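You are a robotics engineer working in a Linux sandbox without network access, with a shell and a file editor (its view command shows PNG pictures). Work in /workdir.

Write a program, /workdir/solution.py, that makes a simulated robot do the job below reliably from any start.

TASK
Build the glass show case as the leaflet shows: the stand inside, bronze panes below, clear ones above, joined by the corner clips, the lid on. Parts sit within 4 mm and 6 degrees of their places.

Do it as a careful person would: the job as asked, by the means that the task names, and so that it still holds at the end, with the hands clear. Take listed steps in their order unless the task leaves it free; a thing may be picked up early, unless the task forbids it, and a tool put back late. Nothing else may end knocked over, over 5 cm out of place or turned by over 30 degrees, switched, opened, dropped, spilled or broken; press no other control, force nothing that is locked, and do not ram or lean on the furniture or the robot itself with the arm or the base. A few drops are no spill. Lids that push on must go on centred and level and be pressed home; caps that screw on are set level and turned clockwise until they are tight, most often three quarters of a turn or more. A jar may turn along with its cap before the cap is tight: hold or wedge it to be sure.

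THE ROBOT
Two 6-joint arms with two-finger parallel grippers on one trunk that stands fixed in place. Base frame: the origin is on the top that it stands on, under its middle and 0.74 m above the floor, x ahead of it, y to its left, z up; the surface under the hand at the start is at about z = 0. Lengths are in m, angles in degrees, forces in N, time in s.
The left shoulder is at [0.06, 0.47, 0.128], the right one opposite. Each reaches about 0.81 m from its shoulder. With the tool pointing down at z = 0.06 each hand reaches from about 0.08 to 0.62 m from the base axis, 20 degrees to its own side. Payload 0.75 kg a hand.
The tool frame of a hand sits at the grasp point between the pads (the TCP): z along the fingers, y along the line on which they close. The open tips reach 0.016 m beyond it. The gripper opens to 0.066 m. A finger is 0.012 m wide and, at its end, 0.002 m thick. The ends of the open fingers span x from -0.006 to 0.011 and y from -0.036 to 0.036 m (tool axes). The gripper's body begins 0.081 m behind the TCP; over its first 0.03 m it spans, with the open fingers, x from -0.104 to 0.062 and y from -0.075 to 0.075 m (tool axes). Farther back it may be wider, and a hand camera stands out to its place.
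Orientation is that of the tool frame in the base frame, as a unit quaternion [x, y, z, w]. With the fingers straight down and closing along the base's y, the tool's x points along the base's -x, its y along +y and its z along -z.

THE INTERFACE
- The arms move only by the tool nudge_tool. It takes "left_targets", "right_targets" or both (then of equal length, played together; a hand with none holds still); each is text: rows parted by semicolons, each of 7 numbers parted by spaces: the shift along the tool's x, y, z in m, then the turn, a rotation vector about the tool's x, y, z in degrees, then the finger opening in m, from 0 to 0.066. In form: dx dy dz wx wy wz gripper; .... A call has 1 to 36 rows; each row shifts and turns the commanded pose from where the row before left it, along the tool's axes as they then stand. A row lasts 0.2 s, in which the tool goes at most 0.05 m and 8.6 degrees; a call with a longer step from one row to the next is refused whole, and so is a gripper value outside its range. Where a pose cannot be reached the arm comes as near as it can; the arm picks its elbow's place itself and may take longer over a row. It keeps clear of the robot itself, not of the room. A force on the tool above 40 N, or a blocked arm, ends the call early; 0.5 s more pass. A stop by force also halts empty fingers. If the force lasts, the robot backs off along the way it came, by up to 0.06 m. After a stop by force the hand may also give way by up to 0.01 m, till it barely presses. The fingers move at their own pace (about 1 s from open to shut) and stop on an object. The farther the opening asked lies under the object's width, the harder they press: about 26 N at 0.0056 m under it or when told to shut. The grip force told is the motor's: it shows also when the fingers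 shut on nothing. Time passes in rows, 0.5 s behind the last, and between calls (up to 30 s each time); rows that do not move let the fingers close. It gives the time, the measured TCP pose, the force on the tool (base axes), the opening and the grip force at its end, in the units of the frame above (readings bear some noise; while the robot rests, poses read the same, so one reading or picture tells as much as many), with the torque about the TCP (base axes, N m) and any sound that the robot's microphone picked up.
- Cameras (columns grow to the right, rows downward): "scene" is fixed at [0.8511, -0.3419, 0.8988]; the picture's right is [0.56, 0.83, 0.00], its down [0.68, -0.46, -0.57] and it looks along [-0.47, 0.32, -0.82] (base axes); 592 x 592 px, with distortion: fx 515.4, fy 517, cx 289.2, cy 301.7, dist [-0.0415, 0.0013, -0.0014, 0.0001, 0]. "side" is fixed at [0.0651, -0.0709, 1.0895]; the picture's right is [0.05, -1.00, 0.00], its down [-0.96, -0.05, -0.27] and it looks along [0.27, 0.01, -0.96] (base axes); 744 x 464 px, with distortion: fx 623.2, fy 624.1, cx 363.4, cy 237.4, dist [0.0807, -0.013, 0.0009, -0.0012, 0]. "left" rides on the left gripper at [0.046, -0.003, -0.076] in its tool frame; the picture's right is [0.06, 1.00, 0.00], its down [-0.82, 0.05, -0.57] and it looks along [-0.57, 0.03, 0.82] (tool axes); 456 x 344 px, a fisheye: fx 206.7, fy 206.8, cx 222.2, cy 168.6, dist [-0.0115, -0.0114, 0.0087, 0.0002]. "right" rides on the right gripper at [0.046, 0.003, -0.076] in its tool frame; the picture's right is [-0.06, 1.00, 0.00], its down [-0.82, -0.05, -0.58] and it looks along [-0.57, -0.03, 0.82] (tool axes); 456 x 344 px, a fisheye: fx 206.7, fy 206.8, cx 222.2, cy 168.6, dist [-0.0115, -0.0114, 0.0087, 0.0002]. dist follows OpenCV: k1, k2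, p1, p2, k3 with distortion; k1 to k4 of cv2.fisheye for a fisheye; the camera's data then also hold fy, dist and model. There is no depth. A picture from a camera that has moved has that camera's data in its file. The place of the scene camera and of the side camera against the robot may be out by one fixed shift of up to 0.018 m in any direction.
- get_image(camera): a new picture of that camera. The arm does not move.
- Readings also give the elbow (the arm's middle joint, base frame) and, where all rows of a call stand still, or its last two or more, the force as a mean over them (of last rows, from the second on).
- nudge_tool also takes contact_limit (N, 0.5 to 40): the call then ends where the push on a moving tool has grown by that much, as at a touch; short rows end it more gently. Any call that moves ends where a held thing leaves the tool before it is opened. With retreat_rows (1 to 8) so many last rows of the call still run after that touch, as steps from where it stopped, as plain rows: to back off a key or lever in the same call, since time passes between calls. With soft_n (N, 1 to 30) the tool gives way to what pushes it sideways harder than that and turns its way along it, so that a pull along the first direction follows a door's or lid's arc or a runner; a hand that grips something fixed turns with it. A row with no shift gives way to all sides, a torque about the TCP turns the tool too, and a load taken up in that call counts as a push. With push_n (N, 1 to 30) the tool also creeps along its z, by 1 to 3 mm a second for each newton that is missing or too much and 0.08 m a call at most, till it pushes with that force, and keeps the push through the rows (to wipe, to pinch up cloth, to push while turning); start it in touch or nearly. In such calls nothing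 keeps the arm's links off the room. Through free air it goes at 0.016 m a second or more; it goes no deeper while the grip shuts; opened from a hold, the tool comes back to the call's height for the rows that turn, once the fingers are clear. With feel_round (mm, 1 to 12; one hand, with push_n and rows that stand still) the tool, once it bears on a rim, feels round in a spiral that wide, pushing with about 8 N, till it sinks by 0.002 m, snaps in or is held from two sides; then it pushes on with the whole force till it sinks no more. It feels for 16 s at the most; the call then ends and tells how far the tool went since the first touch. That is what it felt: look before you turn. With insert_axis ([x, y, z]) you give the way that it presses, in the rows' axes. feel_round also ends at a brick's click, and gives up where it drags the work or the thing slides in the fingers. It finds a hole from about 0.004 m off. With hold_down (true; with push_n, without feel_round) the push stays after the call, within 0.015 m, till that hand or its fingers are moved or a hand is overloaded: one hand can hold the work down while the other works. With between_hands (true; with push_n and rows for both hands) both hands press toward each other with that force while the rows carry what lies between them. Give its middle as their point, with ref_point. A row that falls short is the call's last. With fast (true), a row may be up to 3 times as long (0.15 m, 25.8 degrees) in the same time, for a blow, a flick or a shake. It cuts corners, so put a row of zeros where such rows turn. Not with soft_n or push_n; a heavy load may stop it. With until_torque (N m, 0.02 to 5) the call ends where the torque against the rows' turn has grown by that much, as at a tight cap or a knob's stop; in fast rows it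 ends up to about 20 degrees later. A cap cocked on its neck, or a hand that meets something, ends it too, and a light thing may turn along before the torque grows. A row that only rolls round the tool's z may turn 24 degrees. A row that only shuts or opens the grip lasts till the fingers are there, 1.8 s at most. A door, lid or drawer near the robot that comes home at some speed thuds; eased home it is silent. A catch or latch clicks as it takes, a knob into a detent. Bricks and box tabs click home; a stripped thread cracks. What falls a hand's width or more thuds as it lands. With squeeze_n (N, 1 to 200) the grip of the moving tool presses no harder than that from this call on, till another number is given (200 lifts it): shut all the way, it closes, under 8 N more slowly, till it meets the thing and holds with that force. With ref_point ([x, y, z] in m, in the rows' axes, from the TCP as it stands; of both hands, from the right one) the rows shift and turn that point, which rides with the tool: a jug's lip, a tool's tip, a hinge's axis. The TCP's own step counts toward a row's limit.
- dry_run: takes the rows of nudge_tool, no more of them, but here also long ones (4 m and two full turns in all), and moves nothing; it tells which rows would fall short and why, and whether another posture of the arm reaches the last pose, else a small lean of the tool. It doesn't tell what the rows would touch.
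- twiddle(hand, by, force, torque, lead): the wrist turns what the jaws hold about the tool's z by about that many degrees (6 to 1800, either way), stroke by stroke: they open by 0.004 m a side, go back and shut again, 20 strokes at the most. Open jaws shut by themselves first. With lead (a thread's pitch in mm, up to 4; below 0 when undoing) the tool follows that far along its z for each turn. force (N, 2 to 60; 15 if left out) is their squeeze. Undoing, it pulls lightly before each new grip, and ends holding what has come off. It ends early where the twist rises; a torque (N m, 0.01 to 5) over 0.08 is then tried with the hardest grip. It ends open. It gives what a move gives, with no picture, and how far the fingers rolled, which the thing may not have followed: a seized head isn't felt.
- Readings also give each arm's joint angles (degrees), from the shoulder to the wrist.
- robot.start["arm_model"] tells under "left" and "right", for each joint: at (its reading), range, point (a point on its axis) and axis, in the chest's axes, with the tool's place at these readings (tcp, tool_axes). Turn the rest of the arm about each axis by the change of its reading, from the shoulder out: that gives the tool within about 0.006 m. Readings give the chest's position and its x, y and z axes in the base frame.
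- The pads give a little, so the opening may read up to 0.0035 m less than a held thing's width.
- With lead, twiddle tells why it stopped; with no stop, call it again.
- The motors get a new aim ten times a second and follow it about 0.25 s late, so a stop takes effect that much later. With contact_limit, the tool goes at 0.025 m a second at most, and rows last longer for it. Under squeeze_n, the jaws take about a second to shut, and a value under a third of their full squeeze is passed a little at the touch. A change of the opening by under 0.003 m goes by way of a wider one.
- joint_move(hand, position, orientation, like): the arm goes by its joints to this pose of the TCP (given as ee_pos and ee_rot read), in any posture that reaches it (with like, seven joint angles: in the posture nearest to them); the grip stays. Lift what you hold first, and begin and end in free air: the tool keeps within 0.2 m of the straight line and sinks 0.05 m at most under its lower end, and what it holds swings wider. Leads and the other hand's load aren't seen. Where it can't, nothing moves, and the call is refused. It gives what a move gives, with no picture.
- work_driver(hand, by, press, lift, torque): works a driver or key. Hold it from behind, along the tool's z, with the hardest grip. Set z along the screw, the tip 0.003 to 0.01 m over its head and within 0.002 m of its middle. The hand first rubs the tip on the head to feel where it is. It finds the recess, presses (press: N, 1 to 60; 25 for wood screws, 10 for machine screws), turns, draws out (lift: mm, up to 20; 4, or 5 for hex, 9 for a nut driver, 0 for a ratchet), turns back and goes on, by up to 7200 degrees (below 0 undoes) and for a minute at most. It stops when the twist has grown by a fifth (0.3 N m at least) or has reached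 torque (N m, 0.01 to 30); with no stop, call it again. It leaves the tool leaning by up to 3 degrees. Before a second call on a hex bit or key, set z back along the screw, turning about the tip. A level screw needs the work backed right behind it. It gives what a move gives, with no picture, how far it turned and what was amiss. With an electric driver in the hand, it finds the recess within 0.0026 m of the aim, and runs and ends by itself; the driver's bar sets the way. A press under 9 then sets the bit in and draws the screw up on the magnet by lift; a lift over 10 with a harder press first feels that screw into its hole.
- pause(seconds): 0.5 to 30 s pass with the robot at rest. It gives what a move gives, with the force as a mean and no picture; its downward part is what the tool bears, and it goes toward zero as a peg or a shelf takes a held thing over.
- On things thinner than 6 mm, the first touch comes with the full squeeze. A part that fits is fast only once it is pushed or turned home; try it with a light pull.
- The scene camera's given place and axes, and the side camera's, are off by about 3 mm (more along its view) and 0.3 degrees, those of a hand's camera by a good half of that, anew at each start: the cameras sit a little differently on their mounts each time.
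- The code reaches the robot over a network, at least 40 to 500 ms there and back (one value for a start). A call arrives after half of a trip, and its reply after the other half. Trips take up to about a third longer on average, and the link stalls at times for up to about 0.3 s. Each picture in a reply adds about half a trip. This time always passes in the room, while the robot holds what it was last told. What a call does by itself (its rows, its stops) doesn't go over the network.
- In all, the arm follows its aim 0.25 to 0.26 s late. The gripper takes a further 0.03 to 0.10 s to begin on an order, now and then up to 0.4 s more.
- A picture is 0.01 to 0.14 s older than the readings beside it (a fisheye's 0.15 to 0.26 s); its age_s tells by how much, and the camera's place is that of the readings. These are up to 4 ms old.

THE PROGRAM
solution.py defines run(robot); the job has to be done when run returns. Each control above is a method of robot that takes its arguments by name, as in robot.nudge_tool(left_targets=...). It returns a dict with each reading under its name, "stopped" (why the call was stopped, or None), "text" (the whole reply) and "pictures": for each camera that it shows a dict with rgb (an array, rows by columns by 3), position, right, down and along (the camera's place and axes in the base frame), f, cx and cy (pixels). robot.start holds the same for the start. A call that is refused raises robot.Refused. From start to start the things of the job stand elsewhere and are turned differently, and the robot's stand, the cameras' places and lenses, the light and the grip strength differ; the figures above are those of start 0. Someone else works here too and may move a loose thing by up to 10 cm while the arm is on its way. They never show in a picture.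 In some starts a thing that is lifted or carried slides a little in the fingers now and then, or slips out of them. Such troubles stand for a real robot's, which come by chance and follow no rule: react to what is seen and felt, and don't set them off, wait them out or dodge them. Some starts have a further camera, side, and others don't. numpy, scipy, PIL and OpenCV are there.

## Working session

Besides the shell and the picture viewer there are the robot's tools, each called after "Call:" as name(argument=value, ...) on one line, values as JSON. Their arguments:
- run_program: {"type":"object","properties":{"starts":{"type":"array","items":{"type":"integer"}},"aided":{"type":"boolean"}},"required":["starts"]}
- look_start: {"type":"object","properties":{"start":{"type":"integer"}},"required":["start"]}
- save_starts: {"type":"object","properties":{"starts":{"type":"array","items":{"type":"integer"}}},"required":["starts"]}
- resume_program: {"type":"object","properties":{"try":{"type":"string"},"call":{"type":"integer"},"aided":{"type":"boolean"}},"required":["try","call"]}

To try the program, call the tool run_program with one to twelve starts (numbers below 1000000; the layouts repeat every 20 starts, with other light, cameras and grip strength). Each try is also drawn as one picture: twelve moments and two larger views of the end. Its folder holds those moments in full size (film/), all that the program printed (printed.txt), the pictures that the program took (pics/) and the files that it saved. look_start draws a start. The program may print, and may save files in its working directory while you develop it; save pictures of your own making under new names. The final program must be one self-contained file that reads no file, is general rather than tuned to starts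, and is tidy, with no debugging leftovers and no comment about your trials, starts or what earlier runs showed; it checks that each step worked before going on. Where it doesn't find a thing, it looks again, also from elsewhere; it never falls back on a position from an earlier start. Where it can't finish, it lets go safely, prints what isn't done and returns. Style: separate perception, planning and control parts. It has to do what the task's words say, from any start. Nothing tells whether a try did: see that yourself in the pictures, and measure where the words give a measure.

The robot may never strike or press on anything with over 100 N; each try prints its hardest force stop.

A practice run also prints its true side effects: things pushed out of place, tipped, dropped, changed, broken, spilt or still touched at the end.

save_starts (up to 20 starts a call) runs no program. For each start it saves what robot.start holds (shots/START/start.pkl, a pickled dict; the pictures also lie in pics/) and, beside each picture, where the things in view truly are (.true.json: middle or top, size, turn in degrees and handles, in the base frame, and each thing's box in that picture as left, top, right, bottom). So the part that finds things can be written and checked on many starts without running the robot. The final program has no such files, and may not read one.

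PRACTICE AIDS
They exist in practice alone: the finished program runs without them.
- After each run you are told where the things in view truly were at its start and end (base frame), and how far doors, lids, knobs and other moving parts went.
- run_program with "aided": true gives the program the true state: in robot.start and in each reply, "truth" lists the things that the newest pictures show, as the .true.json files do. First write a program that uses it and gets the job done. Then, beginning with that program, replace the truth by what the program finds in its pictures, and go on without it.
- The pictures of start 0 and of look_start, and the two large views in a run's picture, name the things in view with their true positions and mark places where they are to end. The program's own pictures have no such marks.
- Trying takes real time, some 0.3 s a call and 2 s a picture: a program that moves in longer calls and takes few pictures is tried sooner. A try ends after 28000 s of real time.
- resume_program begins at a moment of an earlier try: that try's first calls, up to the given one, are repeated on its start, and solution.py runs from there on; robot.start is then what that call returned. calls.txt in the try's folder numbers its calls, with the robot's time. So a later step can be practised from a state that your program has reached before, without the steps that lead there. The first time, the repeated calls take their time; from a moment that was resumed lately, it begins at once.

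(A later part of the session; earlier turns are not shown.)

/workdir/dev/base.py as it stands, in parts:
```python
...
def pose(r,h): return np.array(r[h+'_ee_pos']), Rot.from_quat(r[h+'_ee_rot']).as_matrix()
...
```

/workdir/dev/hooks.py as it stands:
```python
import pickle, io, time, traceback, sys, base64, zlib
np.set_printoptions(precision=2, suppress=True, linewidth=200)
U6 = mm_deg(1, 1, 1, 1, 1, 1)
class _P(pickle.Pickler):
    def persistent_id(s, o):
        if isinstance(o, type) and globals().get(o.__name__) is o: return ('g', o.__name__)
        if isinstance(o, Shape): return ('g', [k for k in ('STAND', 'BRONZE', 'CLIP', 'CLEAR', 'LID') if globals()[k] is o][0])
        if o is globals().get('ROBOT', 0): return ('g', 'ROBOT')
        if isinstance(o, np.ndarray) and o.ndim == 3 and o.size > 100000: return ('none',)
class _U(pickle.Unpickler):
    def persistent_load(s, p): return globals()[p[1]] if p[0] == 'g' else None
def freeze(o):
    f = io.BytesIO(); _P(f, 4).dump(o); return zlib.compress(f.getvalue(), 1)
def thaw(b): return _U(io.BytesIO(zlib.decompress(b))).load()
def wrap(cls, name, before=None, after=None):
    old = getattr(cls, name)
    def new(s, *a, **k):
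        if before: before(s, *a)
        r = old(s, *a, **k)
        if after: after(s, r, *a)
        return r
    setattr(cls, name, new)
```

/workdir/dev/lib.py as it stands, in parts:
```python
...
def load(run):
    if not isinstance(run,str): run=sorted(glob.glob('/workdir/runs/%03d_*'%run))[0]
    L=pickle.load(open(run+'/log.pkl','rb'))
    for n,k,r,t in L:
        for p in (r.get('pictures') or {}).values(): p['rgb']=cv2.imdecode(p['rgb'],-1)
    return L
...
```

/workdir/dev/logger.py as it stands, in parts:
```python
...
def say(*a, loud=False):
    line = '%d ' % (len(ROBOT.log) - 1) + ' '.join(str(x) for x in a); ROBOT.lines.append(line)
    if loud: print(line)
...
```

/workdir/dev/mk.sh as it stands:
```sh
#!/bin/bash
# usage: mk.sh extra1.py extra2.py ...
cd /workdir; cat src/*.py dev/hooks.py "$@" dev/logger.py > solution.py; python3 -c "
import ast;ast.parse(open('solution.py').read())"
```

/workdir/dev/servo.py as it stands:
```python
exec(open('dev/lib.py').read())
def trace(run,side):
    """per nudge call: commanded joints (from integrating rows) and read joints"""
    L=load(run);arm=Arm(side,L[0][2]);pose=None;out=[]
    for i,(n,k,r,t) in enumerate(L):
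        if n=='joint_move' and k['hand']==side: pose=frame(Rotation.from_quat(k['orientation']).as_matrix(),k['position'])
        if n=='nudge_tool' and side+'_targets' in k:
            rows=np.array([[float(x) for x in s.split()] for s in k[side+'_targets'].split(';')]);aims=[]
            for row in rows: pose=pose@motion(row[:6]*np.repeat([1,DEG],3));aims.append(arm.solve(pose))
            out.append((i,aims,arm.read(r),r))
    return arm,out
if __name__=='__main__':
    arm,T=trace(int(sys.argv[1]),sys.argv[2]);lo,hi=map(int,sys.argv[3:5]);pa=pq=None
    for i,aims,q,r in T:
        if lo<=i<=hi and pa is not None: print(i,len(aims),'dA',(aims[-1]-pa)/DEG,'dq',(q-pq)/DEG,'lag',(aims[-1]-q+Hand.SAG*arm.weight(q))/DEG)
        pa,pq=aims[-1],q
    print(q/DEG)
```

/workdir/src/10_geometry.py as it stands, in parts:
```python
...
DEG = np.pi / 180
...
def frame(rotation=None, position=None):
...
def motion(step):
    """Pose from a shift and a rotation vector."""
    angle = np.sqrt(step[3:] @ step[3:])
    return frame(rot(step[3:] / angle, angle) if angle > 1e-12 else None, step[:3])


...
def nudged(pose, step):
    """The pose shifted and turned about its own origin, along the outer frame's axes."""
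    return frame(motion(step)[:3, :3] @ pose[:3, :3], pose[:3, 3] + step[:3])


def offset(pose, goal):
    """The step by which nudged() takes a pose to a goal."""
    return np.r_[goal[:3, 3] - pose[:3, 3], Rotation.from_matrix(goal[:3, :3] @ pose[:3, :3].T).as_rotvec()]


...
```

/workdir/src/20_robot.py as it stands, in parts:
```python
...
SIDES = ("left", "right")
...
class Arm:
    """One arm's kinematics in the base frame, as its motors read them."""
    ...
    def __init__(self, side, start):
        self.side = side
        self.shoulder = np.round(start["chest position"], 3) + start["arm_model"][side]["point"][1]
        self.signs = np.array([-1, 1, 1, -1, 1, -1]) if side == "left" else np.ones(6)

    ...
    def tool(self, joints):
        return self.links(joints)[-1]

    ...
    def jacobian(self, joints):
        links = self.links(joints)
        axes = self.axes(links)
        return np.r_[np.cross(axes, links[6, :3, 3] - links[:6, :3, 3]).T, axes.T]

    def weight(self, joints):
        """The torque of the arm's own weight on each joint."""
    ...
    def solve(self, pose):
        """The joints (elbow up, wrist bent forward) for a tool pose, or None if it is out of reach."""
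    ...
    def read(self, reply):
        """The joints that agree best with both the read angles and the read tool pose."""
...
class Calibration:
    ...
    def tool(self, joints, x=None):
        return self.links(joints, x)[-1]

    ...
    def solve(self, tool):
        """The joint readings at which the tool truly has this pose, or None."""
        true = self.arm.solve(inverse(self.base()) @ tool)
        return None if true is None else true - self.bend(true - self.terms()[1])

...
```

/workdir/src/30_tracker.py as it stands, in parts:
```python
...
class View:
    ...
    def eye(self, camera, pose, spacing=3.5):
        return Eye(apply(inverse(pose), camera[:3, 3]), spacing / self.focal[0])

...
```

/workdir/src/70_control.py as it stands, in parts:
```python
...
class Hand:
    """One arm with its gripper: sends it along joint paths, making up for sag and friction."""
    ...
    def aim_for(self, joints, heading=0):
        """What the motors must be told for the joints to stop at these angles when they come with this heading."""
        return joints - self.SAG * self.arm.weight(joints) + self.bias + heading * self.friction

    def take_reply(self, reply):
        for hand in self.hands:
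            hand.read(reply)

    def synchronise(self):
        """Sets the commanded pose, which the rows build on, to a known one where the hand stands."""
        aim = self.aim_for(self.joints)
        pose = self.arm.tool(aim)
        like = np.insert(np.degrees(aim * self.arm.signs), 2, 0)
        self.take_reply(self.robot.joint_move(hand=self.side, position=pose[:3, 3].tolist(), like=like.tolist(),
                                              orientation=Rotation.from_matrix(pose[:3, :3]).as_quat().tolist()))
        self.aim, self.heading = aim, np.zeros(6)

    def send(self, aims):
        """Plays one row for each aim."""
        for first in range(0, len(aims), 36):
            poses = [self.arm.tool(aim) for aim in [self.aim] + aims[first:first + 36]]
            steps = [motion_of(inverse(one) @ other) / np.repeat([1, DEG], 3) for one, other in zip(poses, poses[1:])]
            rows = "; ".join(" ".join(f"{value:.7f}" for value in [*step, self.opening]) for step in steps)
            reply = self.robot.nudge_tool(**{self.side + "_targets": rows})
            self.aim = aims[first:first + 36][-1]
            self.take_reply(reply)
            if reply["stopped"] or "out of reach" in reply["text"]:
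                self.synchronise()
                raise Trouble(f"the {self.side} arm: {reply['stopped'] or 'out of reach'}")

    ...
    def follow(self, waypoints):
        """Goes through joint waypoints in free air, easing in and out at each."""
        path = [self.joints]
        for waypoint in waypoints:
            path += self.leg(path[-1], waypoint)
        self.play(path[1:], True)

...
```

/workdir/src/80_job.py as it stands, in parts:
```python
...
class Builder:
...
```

```bash
cd /workdir; python3 dev/servo.py 10 left 28 70 | cut -c1-150; cat > dev/lagfit.py <<'E'
exec(open('dev/lib.py').read());src=open('dev/servo.py').read().split("if __name__")[0].split('\n',1)[1];exec(src)
for run in map(int,sys.argv[1:]):
  for side in SIDES:
    arm,T=trace(run,side);D=[];pq=None
    for i,aims,q,r in T:
        if pq is not None and len(aims)>3 and all(a is not None for a in aims):
            d=aims[-1]-aims[max(0,len(aims)-4)];D.append((q-pq,d,aims[-1]-q,arm.weight(q),np.abs(aims[-1]-aims[-2]).max()<1e-4))
        pq=q
    for j in range(6):
        E=[(np.sign(dq[j]),w[j],lag[j]/DEG) for dq,d,lag,w,rest in D if rest and abs(dq[j])>DEG and d[j]*dq[j]>0]
        if len(E)<6: continue
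        s,w,l=np.array(E).T;A=np.c_[np.ones(len(s)),w,s,s*np.abs(w)] if j in(1,2) else np.c_[np.ones(len(s)),w,s]
        x=np.linalg.lstsq(A,l,rcond=None)[0];print(run,side,j,len(s),'c,w,s,sw',x.round(3).tolist(),'res %.2f'%(l-A@x).std(),'w range',w.min().round(1),w.max().round(1))
E
python3 dev/lagfit.py 7 9 10
```

```text
29 4 dA [-0.01 -3.47  2.23  0.16 -2.5   0.1 ] dq [ 0.12 -0.41  1.42  0.12 -1.69  0.1 ] lag [ 0.01 -1.51  0.51 -0.01 -0.45  0.25]
30 4 dA [ 0.07  1.47 -0.7  -0.07  0.04  0.16] dq [-0.02 -0.13 -0.14 -0.4  -0.21  0.2 ] lag [ 0.1   0.09 -0.05  0.33 -0.2   0.21]
31 4 dA [-0.02 -0.13 -0.14  0.18 -0.06  0.06] dq [-0.05  0.   -0.05  0.12 -0.15  0.1 ] lag [ 0.13 -0.05 -0.14  0.39 -0.11  0.18]
32 4 dA [ 0.02  0.   -0.05  0.1   0.05 -0.01] dq [ 0.01  0.01 -0.03  0.28 -0.12 -0.01] lag [ 0.14 -0.05 -0.16  0.2   0.06  0.18]
33 4 dA [ 0.01  0.01 -0.03 -0.1   0.14  0.  ] dq [ 0.06 -0.01 -0.01 -0.1  -0.01  0.24] lag [ 0.09 -0.03 -0.18  0.2   0.22 -0.06]
36 4 dA [-0.28 -0.01 -0.01  0.62  0.24 -0.47] dq [-0.38 -0.05  0.05  0.6   0.11 -0.94] lag [ 0.2   0.01 -0.24  0.22  0.34  0.42]
37 4 dA [ 0.06 -0.05  0.05  0.01  0.09  0.28] dq [ 0.03 -0.   -0.02  0.07  0.18  0.62] lag [ 0.23 -0.04 -0.17  0.15  0.25  0.07]
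38 6 dA [ 0.    2.25 -0.    0.    0.   -0.  ] dq [0.05 0.98 0.02 0.11 0.3  0.1 ] lag [ 0.18  1.23 -0.19  0.04 -0.06 -0.03]
39 23 dA [ -1.91  -7.01  10.28   4.26 -10.31  -3.01] dq [-2.03 -4.32  9.37  4.4  -9.89 -3.2 ] lag [ 0.3  -1.51  0.72 -0.14 -0.46  0.17]
40 6 dA [-0.    2.97  1.35  0.05 -1.8  -0.12] dq [ 0.1   0.23  1.4  -0.04 -1.83  0.08] lag [ 0.2   1.22  0.67 -0.05 -0.44 -0.03]
43 1 dA [0. 0. 0. 0. 0. 0.] dq [-0.01 -0.02  0.21  0.02 -0.17 -0.  ] lag [ 0.21  1.24  0.46 -0.07 -0.27 -0.03]
44 7 dA [-0.08 -3.68 -5.52 -0.07  5.77  0.36] dq [-0.   -1.08 -4.78 -0.01  5.59  0.02] lag [ 0.13 -1.36 -0.27 -0.12 -0.09  0.31]
48 11 dA [ 20.06 -11.94  14.22  -3.48  13.73  50.77] dq [ 19.95 -12.34  13.58  -3.4   13.53  50.86] lag [ 0.24 -1.18  0.33 -0.15  0.07  0.21]
50 9 dA [ 0.    3.86  5.08 -0.06 -6.44 -0.03] dq [ 0.    1.51  5.07  0.01 -6.22  0.1 ] lag [ 0.24  1.18  0.32 -0.23 -0.14  0.09]
51 2 dA [0. 0. 0. 0. 0. 0.] dq [ 0.07  0.01  0.05 -0.32 -0.17  0.21] lag [ 0.17  1.18  0.27  0.09  0.03 -0.12]
52 7 dA [ 0.03 -3.64 -5.16 -0.15  5.53  0.18] dq [ 0.04 -1.36 -3.98 -0.06  5.14  0.04] lag [ 0.16 -1.11 -0.9  -0.    0.42  0.02]
53 25 dA [-15.03  12.36 -24.68  -3.4   14.84  74.84] dq [-14.91  13.04 -26.05  -3.41  15.66  74.58] lag [ 0.04 -1.62  0.46  0.04 -0.41  0.28]
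54 5 dA [ 0.33 -0.51  4.36 -0.08 -4.13  0.36] dq [ 0.11 -0.67  4.36  0.01 -4.18  0.6 ] lag [ 0.27 -1.46  0.46 -0.05 -0.36  0.05]
58 3 dA [-0.41  2.59  0.41  0.42 -0.28 -0.75] dq [ 0.01  0.07  0.58  0.11 -0.46 -0.5 ] lag [-0.15  1.06  0.29  0.27 -0.17 -0.19]
59 4 dA [ 0.14 -1.19 -0.42  0.23  0.17  0.15] dq [-0.25  0.    0.04  0.55 -0.16 -0.28] lag [ 0.24 -0.13 -0.17 -0.06  0.16  0.23]
60 4 dA [ 0.02  0.    0.04 -0.16 -0.1   0.07] dq [ 0.03 -0.   -0.03 -0.39 -0.   -0.03] lag [ 0.23 -0.13 -0.1   0.18  0.06  0.33]
61 4 dA [-0.   -0.   -0.03  0.11 -0.07  0.08] dq [-0.    0.02 -0.07  0.01  0.03  0.03] lag [ 0.23 -0.15 -0.06  0.28 -0.03  0.38]
62 4 dA [-0.01  0.02 -0.07  0.11 -0.03  0.05] dq [ 0.08 -0.02  0.01  0.01 -0.01  0.16] lag [ 0.14 -0.11 -0.14  0.38 -0.05  0.27]
65 4 dA [-0.02 -0.02  0.01  0.05 -0.07  0.05] dq [-0.22 -0.04  0.2   0.41 -0.63 -0.16] lag [ 0.34 -0.09 -0.33  0.02  0.51  0.47]
66 4 dA [ 0.14 -0.04  0.2  -0.25  0.11  0.15] dq [ 0.24 -0.01  0.01 -0.43  0.44  0.38] lag [ 0.24 -0.12 -0.14  0.21  0.18  0.24]
67 4 dA [-0.03 -0.01  0.01  0.06 -0.05 -0.12] dq [ 0.06  0.01  0.01  0.02 -0.01 -0.3 ] lag [ 0.16 -0.14 -0.14  0.24  0.14  0.42]
68 4 dA [-0.07  0.01  0.01  0.04 -0.05  0.09] dq [-0.15 -0.04  0.05  0.   -0.04  0.41] lag [ 0.24 -0.09 -0.18  0.29  0.14  0.1 ]
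69 6 dA [-0.    2.42 -0.   -0.    0.   -0.  ] dq [ 0.    1.02  0.15  0.2  -0.16  0.09] lag [ 0.24  1.32 -0.33  0.08  0.3   0.01]
70 8 dA [-1.85 -5.36  6.51  3.37 -6.34 -2.05] dq [-1.57 -2.73  5.99  3.11 -5.81 -1.78] lag [-0.04 -1.36  0.19  0.32 -0.23 -0.27]
[ -4.74 -36.07 124.91  -0.06  80.38   0.38]
7 left 0 11 c,w,s,sw [0.022, 0.0, 0.172] res 0.07 w range 0.0 0.0
7 left 1 10 c,w,s,sw [-0.234, -0.126, 0.579, 0.07] res 0.10 w range 2.5 9.1
7 left 2 11 c,w,s,sw [-2.066, 0.405, -0.681, 0.312] res 0.12 w range 3.6 4.1
7 left 3 11 c,w,s,sw [0.027, -0.371, 0.223] res 0.19 w range -0.5 0.2
7 left 4 10 c,w,s,sw [0.019, -0.77, 0.172] res 0.13 w range -0.0 0.4
7 left 5 13 c,w,s,sw [-0.045, -2.043, 0.211] res 0.29 w range -0.0 0.0
9 left 0 11 c,w,s,sw [-0.038, 0.0, 0.136] res 0.10 w range 0.0 0.0
9 left 1 9 c,w,s,sw [-0.101, -0.183, 0.663, 0.055] res 0.15 w range 1.4 8.5
9 left 2 19 c,w,s,sw [-0.79, 0.158, -0.22, 0.179] res 0.18 w range 3.6 4.1
9 left 3 10 c,w,s,sw [0.033, -2.82, 0.165] res 0.06 w range -0.1 0.1
9 left 4 20 c,w,s,sw [-0.182, -0.762, 0.136] res 0.21 w range -0.3 0.3
9 left 5 13 c,w,s,sw [-0.107, -20.321, 0.154] res 0.18 w range -0.0 0.0
9 right 0 6 c,w,s,sw [-0.144, 0.0, 0.2] res 0.09 w range 0.0 0.0
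9 right 1 6 c,w,s,sw [-0.099, -0.276, 0.327, 0.153] res 0.08 w range 1.4 3.9
9 right 3 6 c,w,s,sw [-0.041, -0.974, 0.071] res 0.09 w range -0.4 0.1
10 left 0 9 c,w,s,sw [0.027, 0.0, 0.112] res 0.11 w range 0.0 0.0
10 left 1 15 c,w,s,sw [-0.192, -0.141, 0.342, 0.118] res 0.16 w range 1.3 8.9
10 left 2 20 c,w,s,sw [-0.052, -0.162, 1.496, -0.223] res 0.36 w range 3.5 4.1
10 left 3 8 c,w,s,sw [0.078, -0.391, 0.133] res 0.09 w range -0.3 0.1
10 left 4 18 c,w,s,sw [0.048, -0.595, 0.308] res 0.28 w range -0.3 0.3
10 left 5 9 c,w,s,sw [-0.06, -4.001, 0.154] res 0.17 w range -0.0 0.0
10 right 1 6 c,w,s,sw [-0.154, -0.33, 0.263, 0.25] res 0.07 w range 1.4 9.0
10 right 2 6 c,w,s,sw [0.225, -0.108, -0.194, 0.197] res 0.15 w range 2.9 4.2
10 right 3 6 c,w,s,sw [-0.0, -1.003, 0.056] res 0.07 w range -0.4 0.3
10 right 5 7 c,w,s,sw [0.099, -3.242, 0.108] res 0.09 w range -0.0 0.0
```

```bash
cd /workdir; cat > dev/ikfit.py <<'E'
exec(open('dev/lib.py').read())
def calls(run,side):
    L=load(run);arm=Arm(side,L[0][2]);pose=None;out=[];q=None
    for i,(n,k,r,t) in enumerate(L):
        if n=='joint_move' and k['hand']==side: pose=frame(Rotation.from_quat(k['orientation']).as_matrix(),k['position']);q=arm.read(r)
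        if n=='nudge_tool' and side+'_targets' in k:
            rows=np.array([[float(x) for x in s.split()] for s in k[side+'_targets'].split(';')]);P=[pose]
            for row in rows: pose=pose@motion(row[:6]*np.repeat([1,DEG],3));P.append(pose)
            q1=arm.read(r);out.append((i,P,q,q1,r[side+'_width']));q=q1
    return arm,out
arm,C=calls(10,'left');C=[c for c in C if c[0]<=69];arm2,C2=calls(9,'left');C2=[c for c in C2 if 100<c[0]<170]
F=np.radians([.14,0,.38,.07,.09,.12])
def err(q,T):
    M=arm.tool(q);R=T[:3,:3]@M[:3,:3].T;return np.r_[T[:3,3]-M[:3,3],(R[2,1]-R[1,2])/2,(R[0,2]-R[2,0])/2,(R[1,0]-R[0,1])/2]
def sim(C,w,lam,tp,tr,sub,seed,gain=1,keep=7):
    W=np.repeat([1,w],3);qa=None;R=[]
    for i,P,q0,q1,_ in C:
        if len(P)>keep+1: P=P[-keep-1:];qa=arm.solve(P[0]);x=qa.copy()
        elif qa is None: qa=arm.solve(P[0]);x=qa.copy()
        elif seed: qa=q0.copy()
        for a,b in zip(P,P[1:]):
            d=offset(a,b)
            for s in range(1,sub+1):
                T=nudged(a,d*s/sub)
                for it in range(30):
                    e=err(qa,T)
                    if np.linalg.norm(e[:3])<tp and np.linalg.norm(e[3:])<tr: break
                    J=arm.jacobian(qa)*W[:,None];qa=qa+gain*J.T@np.linalg.solve(J@J.T+lam**2*np.eye(6),e*W)
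                x=np.clip(x,qa-F,qa+F)
        R.append(((x-q1)+Hand.SAG*arm.weight(q1))/DEG)
    return np.array(R)
if __name__=='__main__':
  for seed,sub,(w,lam),(tp,tr) in itertools.product((0,1),(1,2),((1,.05),(1,.15),(.3,.05),(.3,.1),(.1,.05),(.2,.02)),((1e-3,1e-2),(5e-4,1e-2),(2e-4,1e-2),(2e-3,1e-2))):
    o=[sim(c,w,lam,tp,tr,sub,seed).std(0)[[0,2,3,4,5]] for c in (C,C2)];print('%.3f'%np.mean(o),seed,sub,w,lam,tp,tr,*o)
  print('0.000 exact',*[sim(c,1,.01,1e-6,1e-5,1,0).std(0)[[0,2,3,4,5]] for c in (C,C2)])
E
time python3 dev/ikfit.py | sort | head -12
```

```text
0.000 exact [0.08 0.3  0.13 0.25 0.15] [0.11 0.22 0.13 0.23 0.15]
0.160 0 1 1 0.05 0.001 0.01 [0.08 0.24 0.13 0.22 0.15] [0.1  0.2  0.13 0.19 0.15]
0.160 1 2 0.3 0.05 0.0005 0.01 [0.08 0.27 0.12 0.23 0.15] [0.1  0.2  0.12 0.19 0.14]
0.161 1 1 1 0.05 0.001 0.01 [0.08 0.25 0.13 0.22 0.15] [0.11 0.21 0.13 0.19 0.15]
0.162 0 2 0.3 0.05 0.0005 0.01 [0.08 0.27 0.12 0.23 0.15] [0.1  0.2  0.12 0.19 0.14]
0.163 1 2 1 0.05 0.0005 0.01 [0.08 0.28 0.13 0.23 0.15] [0.1  0.2  0.12 0.2  0.15]
0.164 0 2 1 0.15 0.0005 0.01 [0.09 0.26 0.13 0.23 0.15] [0.11 0.21 0.13 0.21 0.14]
0.164 1 2 0.3 0.1 0.0005 0.01 [0.1  0.26 0.13 0.22 0.14] [0.1  0.23 0.12 0.2  0.14]
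0.164 1 2 1 0.15 0.0005 0.01 [0.09 0.26 0.13 0.23 0.15] [0.11 0.21 0.13 0.21 0.14]
0.165 0 1 0.3 0.05 0.001 0.01 [0.09 0.26 0.12 0.22 0.16] [0.1  0.24 0.12 0.19 0.14]
0.165 0 1 0.3 0.1 0.0005 0.01 [0.1  0.26 0.13 0.23 0.15] [0.11 0.22 0.13 0.2  0.14]
0.165 0 1 1 0.15 0.0005 0.01 [0.09 0.26 0.13 0.23 0.15] [0.11 0.21 0.13 0.21 0.15]
real	1m35.674s
user	1m33.500s
sys	0m0.136s
```

```bash
cd /workdir; cat > dev/x4.py <<'E'
def run(robot):
    B=Builder(robot);h=B.hands[0];h.synchronise();q=np.radians([-60,12,75,8,85,20]);h.follow([q]);a=h.aim.copy();E=np.eye(6)*DEG
    def rep(tag): say(tag,((h.aim-h.joints+h.SAG*h.arm.weight(h.joints))/DEG).round(2),(h.joints/DEG-q/DEG).round(2))
    a=h.aim_for(h.joints);h.send([a,a]);rep('centre')
    for k in range(2): h.send([a,a]);rep('still')
    for k in range(6):
        h.send([a-h.RUN_UP]*2+[a]*2);rep('runup')
        if k%3==2: h.take_reply(robot.pause(seconds=2));rep(' pause')
    for k in range(4): h.send([a-3*h.RUN_UP]*2+[a]*3);rep('runup3')
    for k in range(4): h.send([a-6*E[5]]+[a]*3);rep('jolt6')
    for j in (4,3,0):
        b=a.copy()
        for s in [1]*5+[-1]*6: b=b+s*.2*E[j];h.send([b,b]);rep('stair%d %d'%(j,s))
    for s in (2,1,1,-2,-2): a=a+s*E[1];h.send([a,a,a]);rep('shoulder')
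E
dev/mk.sh dev/x4.py
```

```text
(no output)
```

Call:
run_program(starts=[3], aided=true)

```text
start 3: the program ran to its end; ended at 75 s after 59 calls; force stops 0; side effects: none; picture: runs/011_start3/film.png
truly, at the start (base frame, m): display stand middle [0.418, 0.312, 0.049], turned 71.0 degrees; case lid middle [0.288, -0.396, 0.037], turned -175.0 degrees; bronze pane middle [0.26, 0.125, 0.07], turned -90.0 degrees; clear pane middle [0.26, -0.225, 0.07], turned -90.0 degrees; corner clip middle [0.233, 0.305, 0.031], turned 56.0 degrees; bronze pane middle [0.302, 0.125, 0.07], turned -90.0 degrees; clear pane middle [0.302, -0.225, 0.07], turned -90.0 degrees; corner clip middle [0.169, 0.299, 0.031], turned -132.0 degrees; bronze pane middle [0.344, 0.125, 0.07], turned -90.0 degrees; clear pane middle [0.344, -0.225, 0.07], turned -90.0 degrees; corner clip middle [0.312, 0.304, 0.031], turned 68.0 degrees; bronze pane middle [0.386, 0.125, 0.07], turned -90.0 degrees; clear pane middle [0.386, -0.225, 0.07], turned -90.0 degrees; corner clip middle [0.335, 0.245, 0.031], turned -180.0 degrees; case plinth middle [0.255, -0.05, 0.029], turned -90.0 degrees; show case job board middle [0.285, -0.05, 0.016], turned -90.0 degrees
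truly, at the end (base frame, m): display stand middle [0.418, 0.312, 0.049], turned 71.0 degrees; case lid middle [0.288, -0.396, 0.037], turned -175.0 degrees; bronze pane middle [0.26, 0.125, 0.07], turned -90.0 degrees; clear pane middle [0.26, -0.225, 0.07], turned -90.0 degrees; corner clip middle [0.233, 0.305, 0.031], turned 56.0 degrees; bronze pane middle [0.302, 0.125, 0.07], turned -90.0 degrees; clear pane middle [0.302, -0.225, 0.07], turned -90.0 degrees; corner clip middle [0.169, 0.299, 0.031], turned -132.0 degrees; bronze pane middle [0.344, 0.125, 0.07], turned -90.0 degrees; clear pane middle [0.344, -0.225, 0.07], turned -90.0 degrees; corner clip middle [0.312, 0.304, 0.031], turned 68.0 degrees; bronze pane middle [0.386, 0.125, 0.07], turned -90.0 degrees; clear pane middle [0.386, -0.225, 0.07], turned -90.0 degrees; corner clip middle [0.335, 0.245, 0.031], turned -180.0 degrees; case plinth middle [0.255, -0.05, 0.029], turned -90.0 degrees; show case job board middle [0.285, -0.05, 0.016], turned -90.0 degrees
calls 59 real 66 in calls 66
```

```bash
cd /workdir; cat runs/011*/trace.txt | cut -c1-120
```

```text
2    moved l 14 off 0.4 -0.2 0.3 0.0 0.2 0.2 
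3 centre [-0.02 -0.04  0.11 -0.06 -0.13  0.04] [ 0.07  0.16 -0.33 -0.02  0.3  -0.11]
4 still [ 0.   -0.03  0.13 -0.08 -0.12  0.05] [ 0.05  0.16 -0.35  0.01  0.3  -0.12]
5 still [ 0.05 -0.06  0.19 -0.06 -0.14  0.06] [ 0.    0.19 -0.41 -0.01  0.32 -0.13]
6 runup [ 0.21 -0.01  0.19  0.03  0.    0.25] [-0.16  0.13 -0.41 -0.1   0.18 -0.32]
7 runup [ 0.22 -0.01  0.14  0.11  0.17  0.33] [-0.16  0.13 -0.35 -0.19  0.01 -0.4 ]
8 runup [ 0.09 -0.01  0.14  0.22  0.18  0.15] [-0.03  0.13 -0.36 -0.29 -0.   -0.22]
9  pause [ 0.08 -0.01  0.15  0.22  0.18  0.14] [-0.03  0.14 -0.37 -0.29 -0.01 -0.22]
10 runup [ 0.06 -0.    0.16  0.35  0.2   0.07] [-0.    0.13 -0.38 -0.43 -0.02 -0.14]
11 runup [ 0.14  0.03  0.2   0.04 -0.23  0.06] [-0.09  0.09 -0.42 -0.11  0.41 -0.13]
12 runup [0.24 0.04 0.2  0.13 0.08 0.26] [-0.19  0.08 -0.42 -0.2   0.09 -0.33]
13  pause [0.21 0.04 0.19 0.12 0.08 0.25] [-0.16  0.08 -0.41 -0.19  0.1  -0.32]
14 runup3 [ 0.15  0.04  0.19  0.22  0.18 -0.  ] [-0.09  0.08 -0.41 -0.29 -0.   -0.07]
15 runup3 [0.09 0.03 0.22 0.25 0.4  0.34] [-0.03  0.09 -0.44 -0.32 -0.22 -0.41]
16 runup3 [0.02 0.04 0.19 0.41 0.06 0.12] [ 0.04  0.08 -0.41 -0.49  0.12 -0.19]
17 runup3 [-0.05  0.06  0.21  0.45  0.19 -0.04] [ 0.1   0.06 -0.43 -0.53 -0.01 -0.04]
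18 jolt6 [-0.05  0.05  0.25  0.12  0.13  0.06] [ 0.11  0.07 -0.47 -0.2   0.05 -0.13]
19 jolt6 [-0.07  0.05  0.24  0.14  0.1  -0.04] [ 0.13  0.07 -0.45 -0.21  0.08 -0.03]
20 jolt6 [-0.02  0.05  0.26  0.05 -0.14  0.04] [ 0.07  0.07 -0.48 -0.13  0.31 -0.11]
21 jolt6 [-0.01  0.05  0.27  0.03 -0.15 -0.03] [ 0.07  0.07 -0.49 -0.11  0.32 -0.04]
22 stair4 1 [-0.02  0.08  0.22  0.03  0.08 -0.03] [ 0.07  0.04 -0.44 -0.1   0.3  -0.04]
23 stair4 1 [-0.01  0.07  0.23  0.03  0.19 -0.08] [ 0.07  0.05 -0.45 -0.1   0.38  0.01]
24 stair4 1 [-0.02  0.08  0.21  0.02  0.38 -0.09] [ 0.08  0.05 -0.43 -0.1   0.4   0.01]
25 stair4 1 [-0.02  0.06  0.17  0.03  0.58 -0.08] [ 0.08  0.06 -0.39 -0.1   0.4   0.01]
26 stair4 1 [-0.04  0.04  0.2   0.02  0.19 -0.17] [ 0.09  0.08 -0.41 -0.1   0.99  0.1 ]
27 stair4 -1 [-0.06  0.04  0.23  0.04 -0.2  -0.25] [ 0.12  0.08 -0.45 -0.12  1.17  0.18]
28 stair4 -1 [-0.06  0.05  0.25  0.03 -0.37 -0.25] [ 0.12  0.07 -0.47 -0.1   1.14  0.18]
29 stair4 -1 [-0.04  0.07  0.24  0.16  0.08 -0.26] [ 0.09  0.06 -0.46 -0.23  0.5   0.19]
30 stair4 -1 [-0.05  0.06  0.24  0.15 -0.12 -0.26] [ 0.1   0.06 -0.46 -0.23  0.49  0.19]
31 stair4 -1 [-0.06  0.04  0.29  0.18 -0.31 -0.24] [ 0.12  0.08 -0.5  -0.25  0.49  0.17]
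32 stair4 -1 [-0.06  0.06  0.27  0.03 -0.13 -0.25] [ 0.11  0.07 -0.49 -0.1   0.11  0.18]
33 stair3 1 [-0.06  0.04  0.28  0.23  0.08 -0.25] [ 0.12  0.08 -0.5  -0.1   0.09  0.18]
34 stair3 1 [-0.06  0.08  0.22  0.43  0.14 -0.25] [ 0.12  0.04 -0.43 -0.1   0.04  0.18]
35 stair3 1 [-0.07  0.09  0.18  0.13  0.18 -0.25] [ 0.12  0.03 -0.4   0.39 -0.01  0.18]
36 stair3 1 [-0.07  0.09  0.18  0.33  0.18 -0.25] [ 0.12  0.03 -0.4   0.39 -0.01  0.18]
37 stair3 1 [-0.1   0.09  0.22 -0.06  0.13  0.05] [ 0.15  0.03 -0.44  0.98  0.05 -0.12]
38 stair3 -1 [-0.08  0.09  0.25 -0.28 -0.03 -0.07] [ 0.14  0.03 -0.47  1.    0.21 -0.  ]
39 stair3 -1 [-0.07  0.08  0.27 -0.26 -0.21 -0.02] [ 0.12  0.04 -0.49  0.78  0.39 -0.05]
40 stair3 -1 [-0.07  0.07  0.31 -0.28 -0.21 -0.07] [ 0.13  0.05 -0.53  0.6   0.38  0.  ]
41 stair3 -1 [-0.07  0.09  0.3  -0.27 -0.09  0.05] [ 0.12  0.03 -0.52  0.39  0.27 -0.12]
42 stair3 -1 [-0.02  0.09  0.29 -0.45 -0.1   0.06] [ 0.08  0.03 -0.51  0.37  0.28 -0.13]
43 stair3 -1 [ 0.03  0.09  0.29 -0.36 -0.07  0.05] [ 0.03  0.03 -0.51  0.08  0.25 -0.12]
44 stair0 1 [ 0.11  0.11  0.26 -0.05 -0.02 -0.05] [ 0.14  0.01 -0.48 -0.02  0.2  -0.02]
45 stair0 1 [ 0.05  0.08  0.28 -0.06 -0.01 -0.27] [ 0.41  0.04 -0.5  -0.01  0.18  0.2 ]
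46 stair0 1 [ 0.21  0.11  0.21 -0.08  0.08 -0.07] [ 0.44  0.01 -0.43  0.    0.1  -0.01]
47 stair0 1 [ 0.28  0.09  0.22 -0.08  0.09 -0.06] [ 0.57  0.03 -0.44  0.01  0.08 -0.01]
48 stair0 1 [ 0.23  0.09  0.22 -0.1  -0.1  -0.08] [ 0.82  0.03 -0.44  0.02  0.27  0.01]
49 stair0 -1 [ 0.03  0.08  0.26 -0.09 -0.14  0.03] [ 0.83  0.04 -0.47  0.02  0.32 -0.1 ]
50 stair0 -1 [-0.16  0.08  0.25  0.09 -0.08  0.03] [ 0.82  0.05 -0.47 -0.17  0.26 -0.1 ]
51 stair0 -1 [-0.23  0.09  0.23  0.12  0.04  0.03] [ 0.69  0.03 -0.45 -0.19  0.14 -0.1 ]
52 stair0 -1 [-0.2   0.09  0.19  0.13  0.11  0.03] [ 0.45  0.03 -0.41 -0.2   0.07 -0.1 ]
53 stair0 -1 [-0.18  0.13  0.16  0.06  0.07  0.14] [ 0.24 -0.   -0.38 -0.13  0.11 -0.21]
54 stair0 -1 [-0.23  0.12  0.2   0.04 -0.    0.04] [ 0.08 -0.   -0.42 -0.11  0.18 -0.11]
55 shoulder [-0.01  1.03  0.19  0.12  0.    0.04] [ 0.07  1.11 -0.41 -0.2   0.17 -0.11]
56 shoulder [-0.01  0.94  0.2   0.14  0.01 -0.04] [ 0.06  2.22 -0.42 -0.22  0.17 -0.04]
57 shoulder [-0.02  0.89  0.18 -0.06 -0.04 -0.04] [ 0.07  3.28 -0.4  -0.02  0.21 -0.03]
58 shoulder [-0.04 -1.11  0.17  0.05 -0.   -0.07] [ 0.1   3.28 -0.39 -0.12  0.17 -0.  ]
59 shoulder [-0.08 -1.29  0.16  0.11  0.07 -0.16] [ 0.13  1.43 -0.38 -0.18  0.11  0.09]
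```

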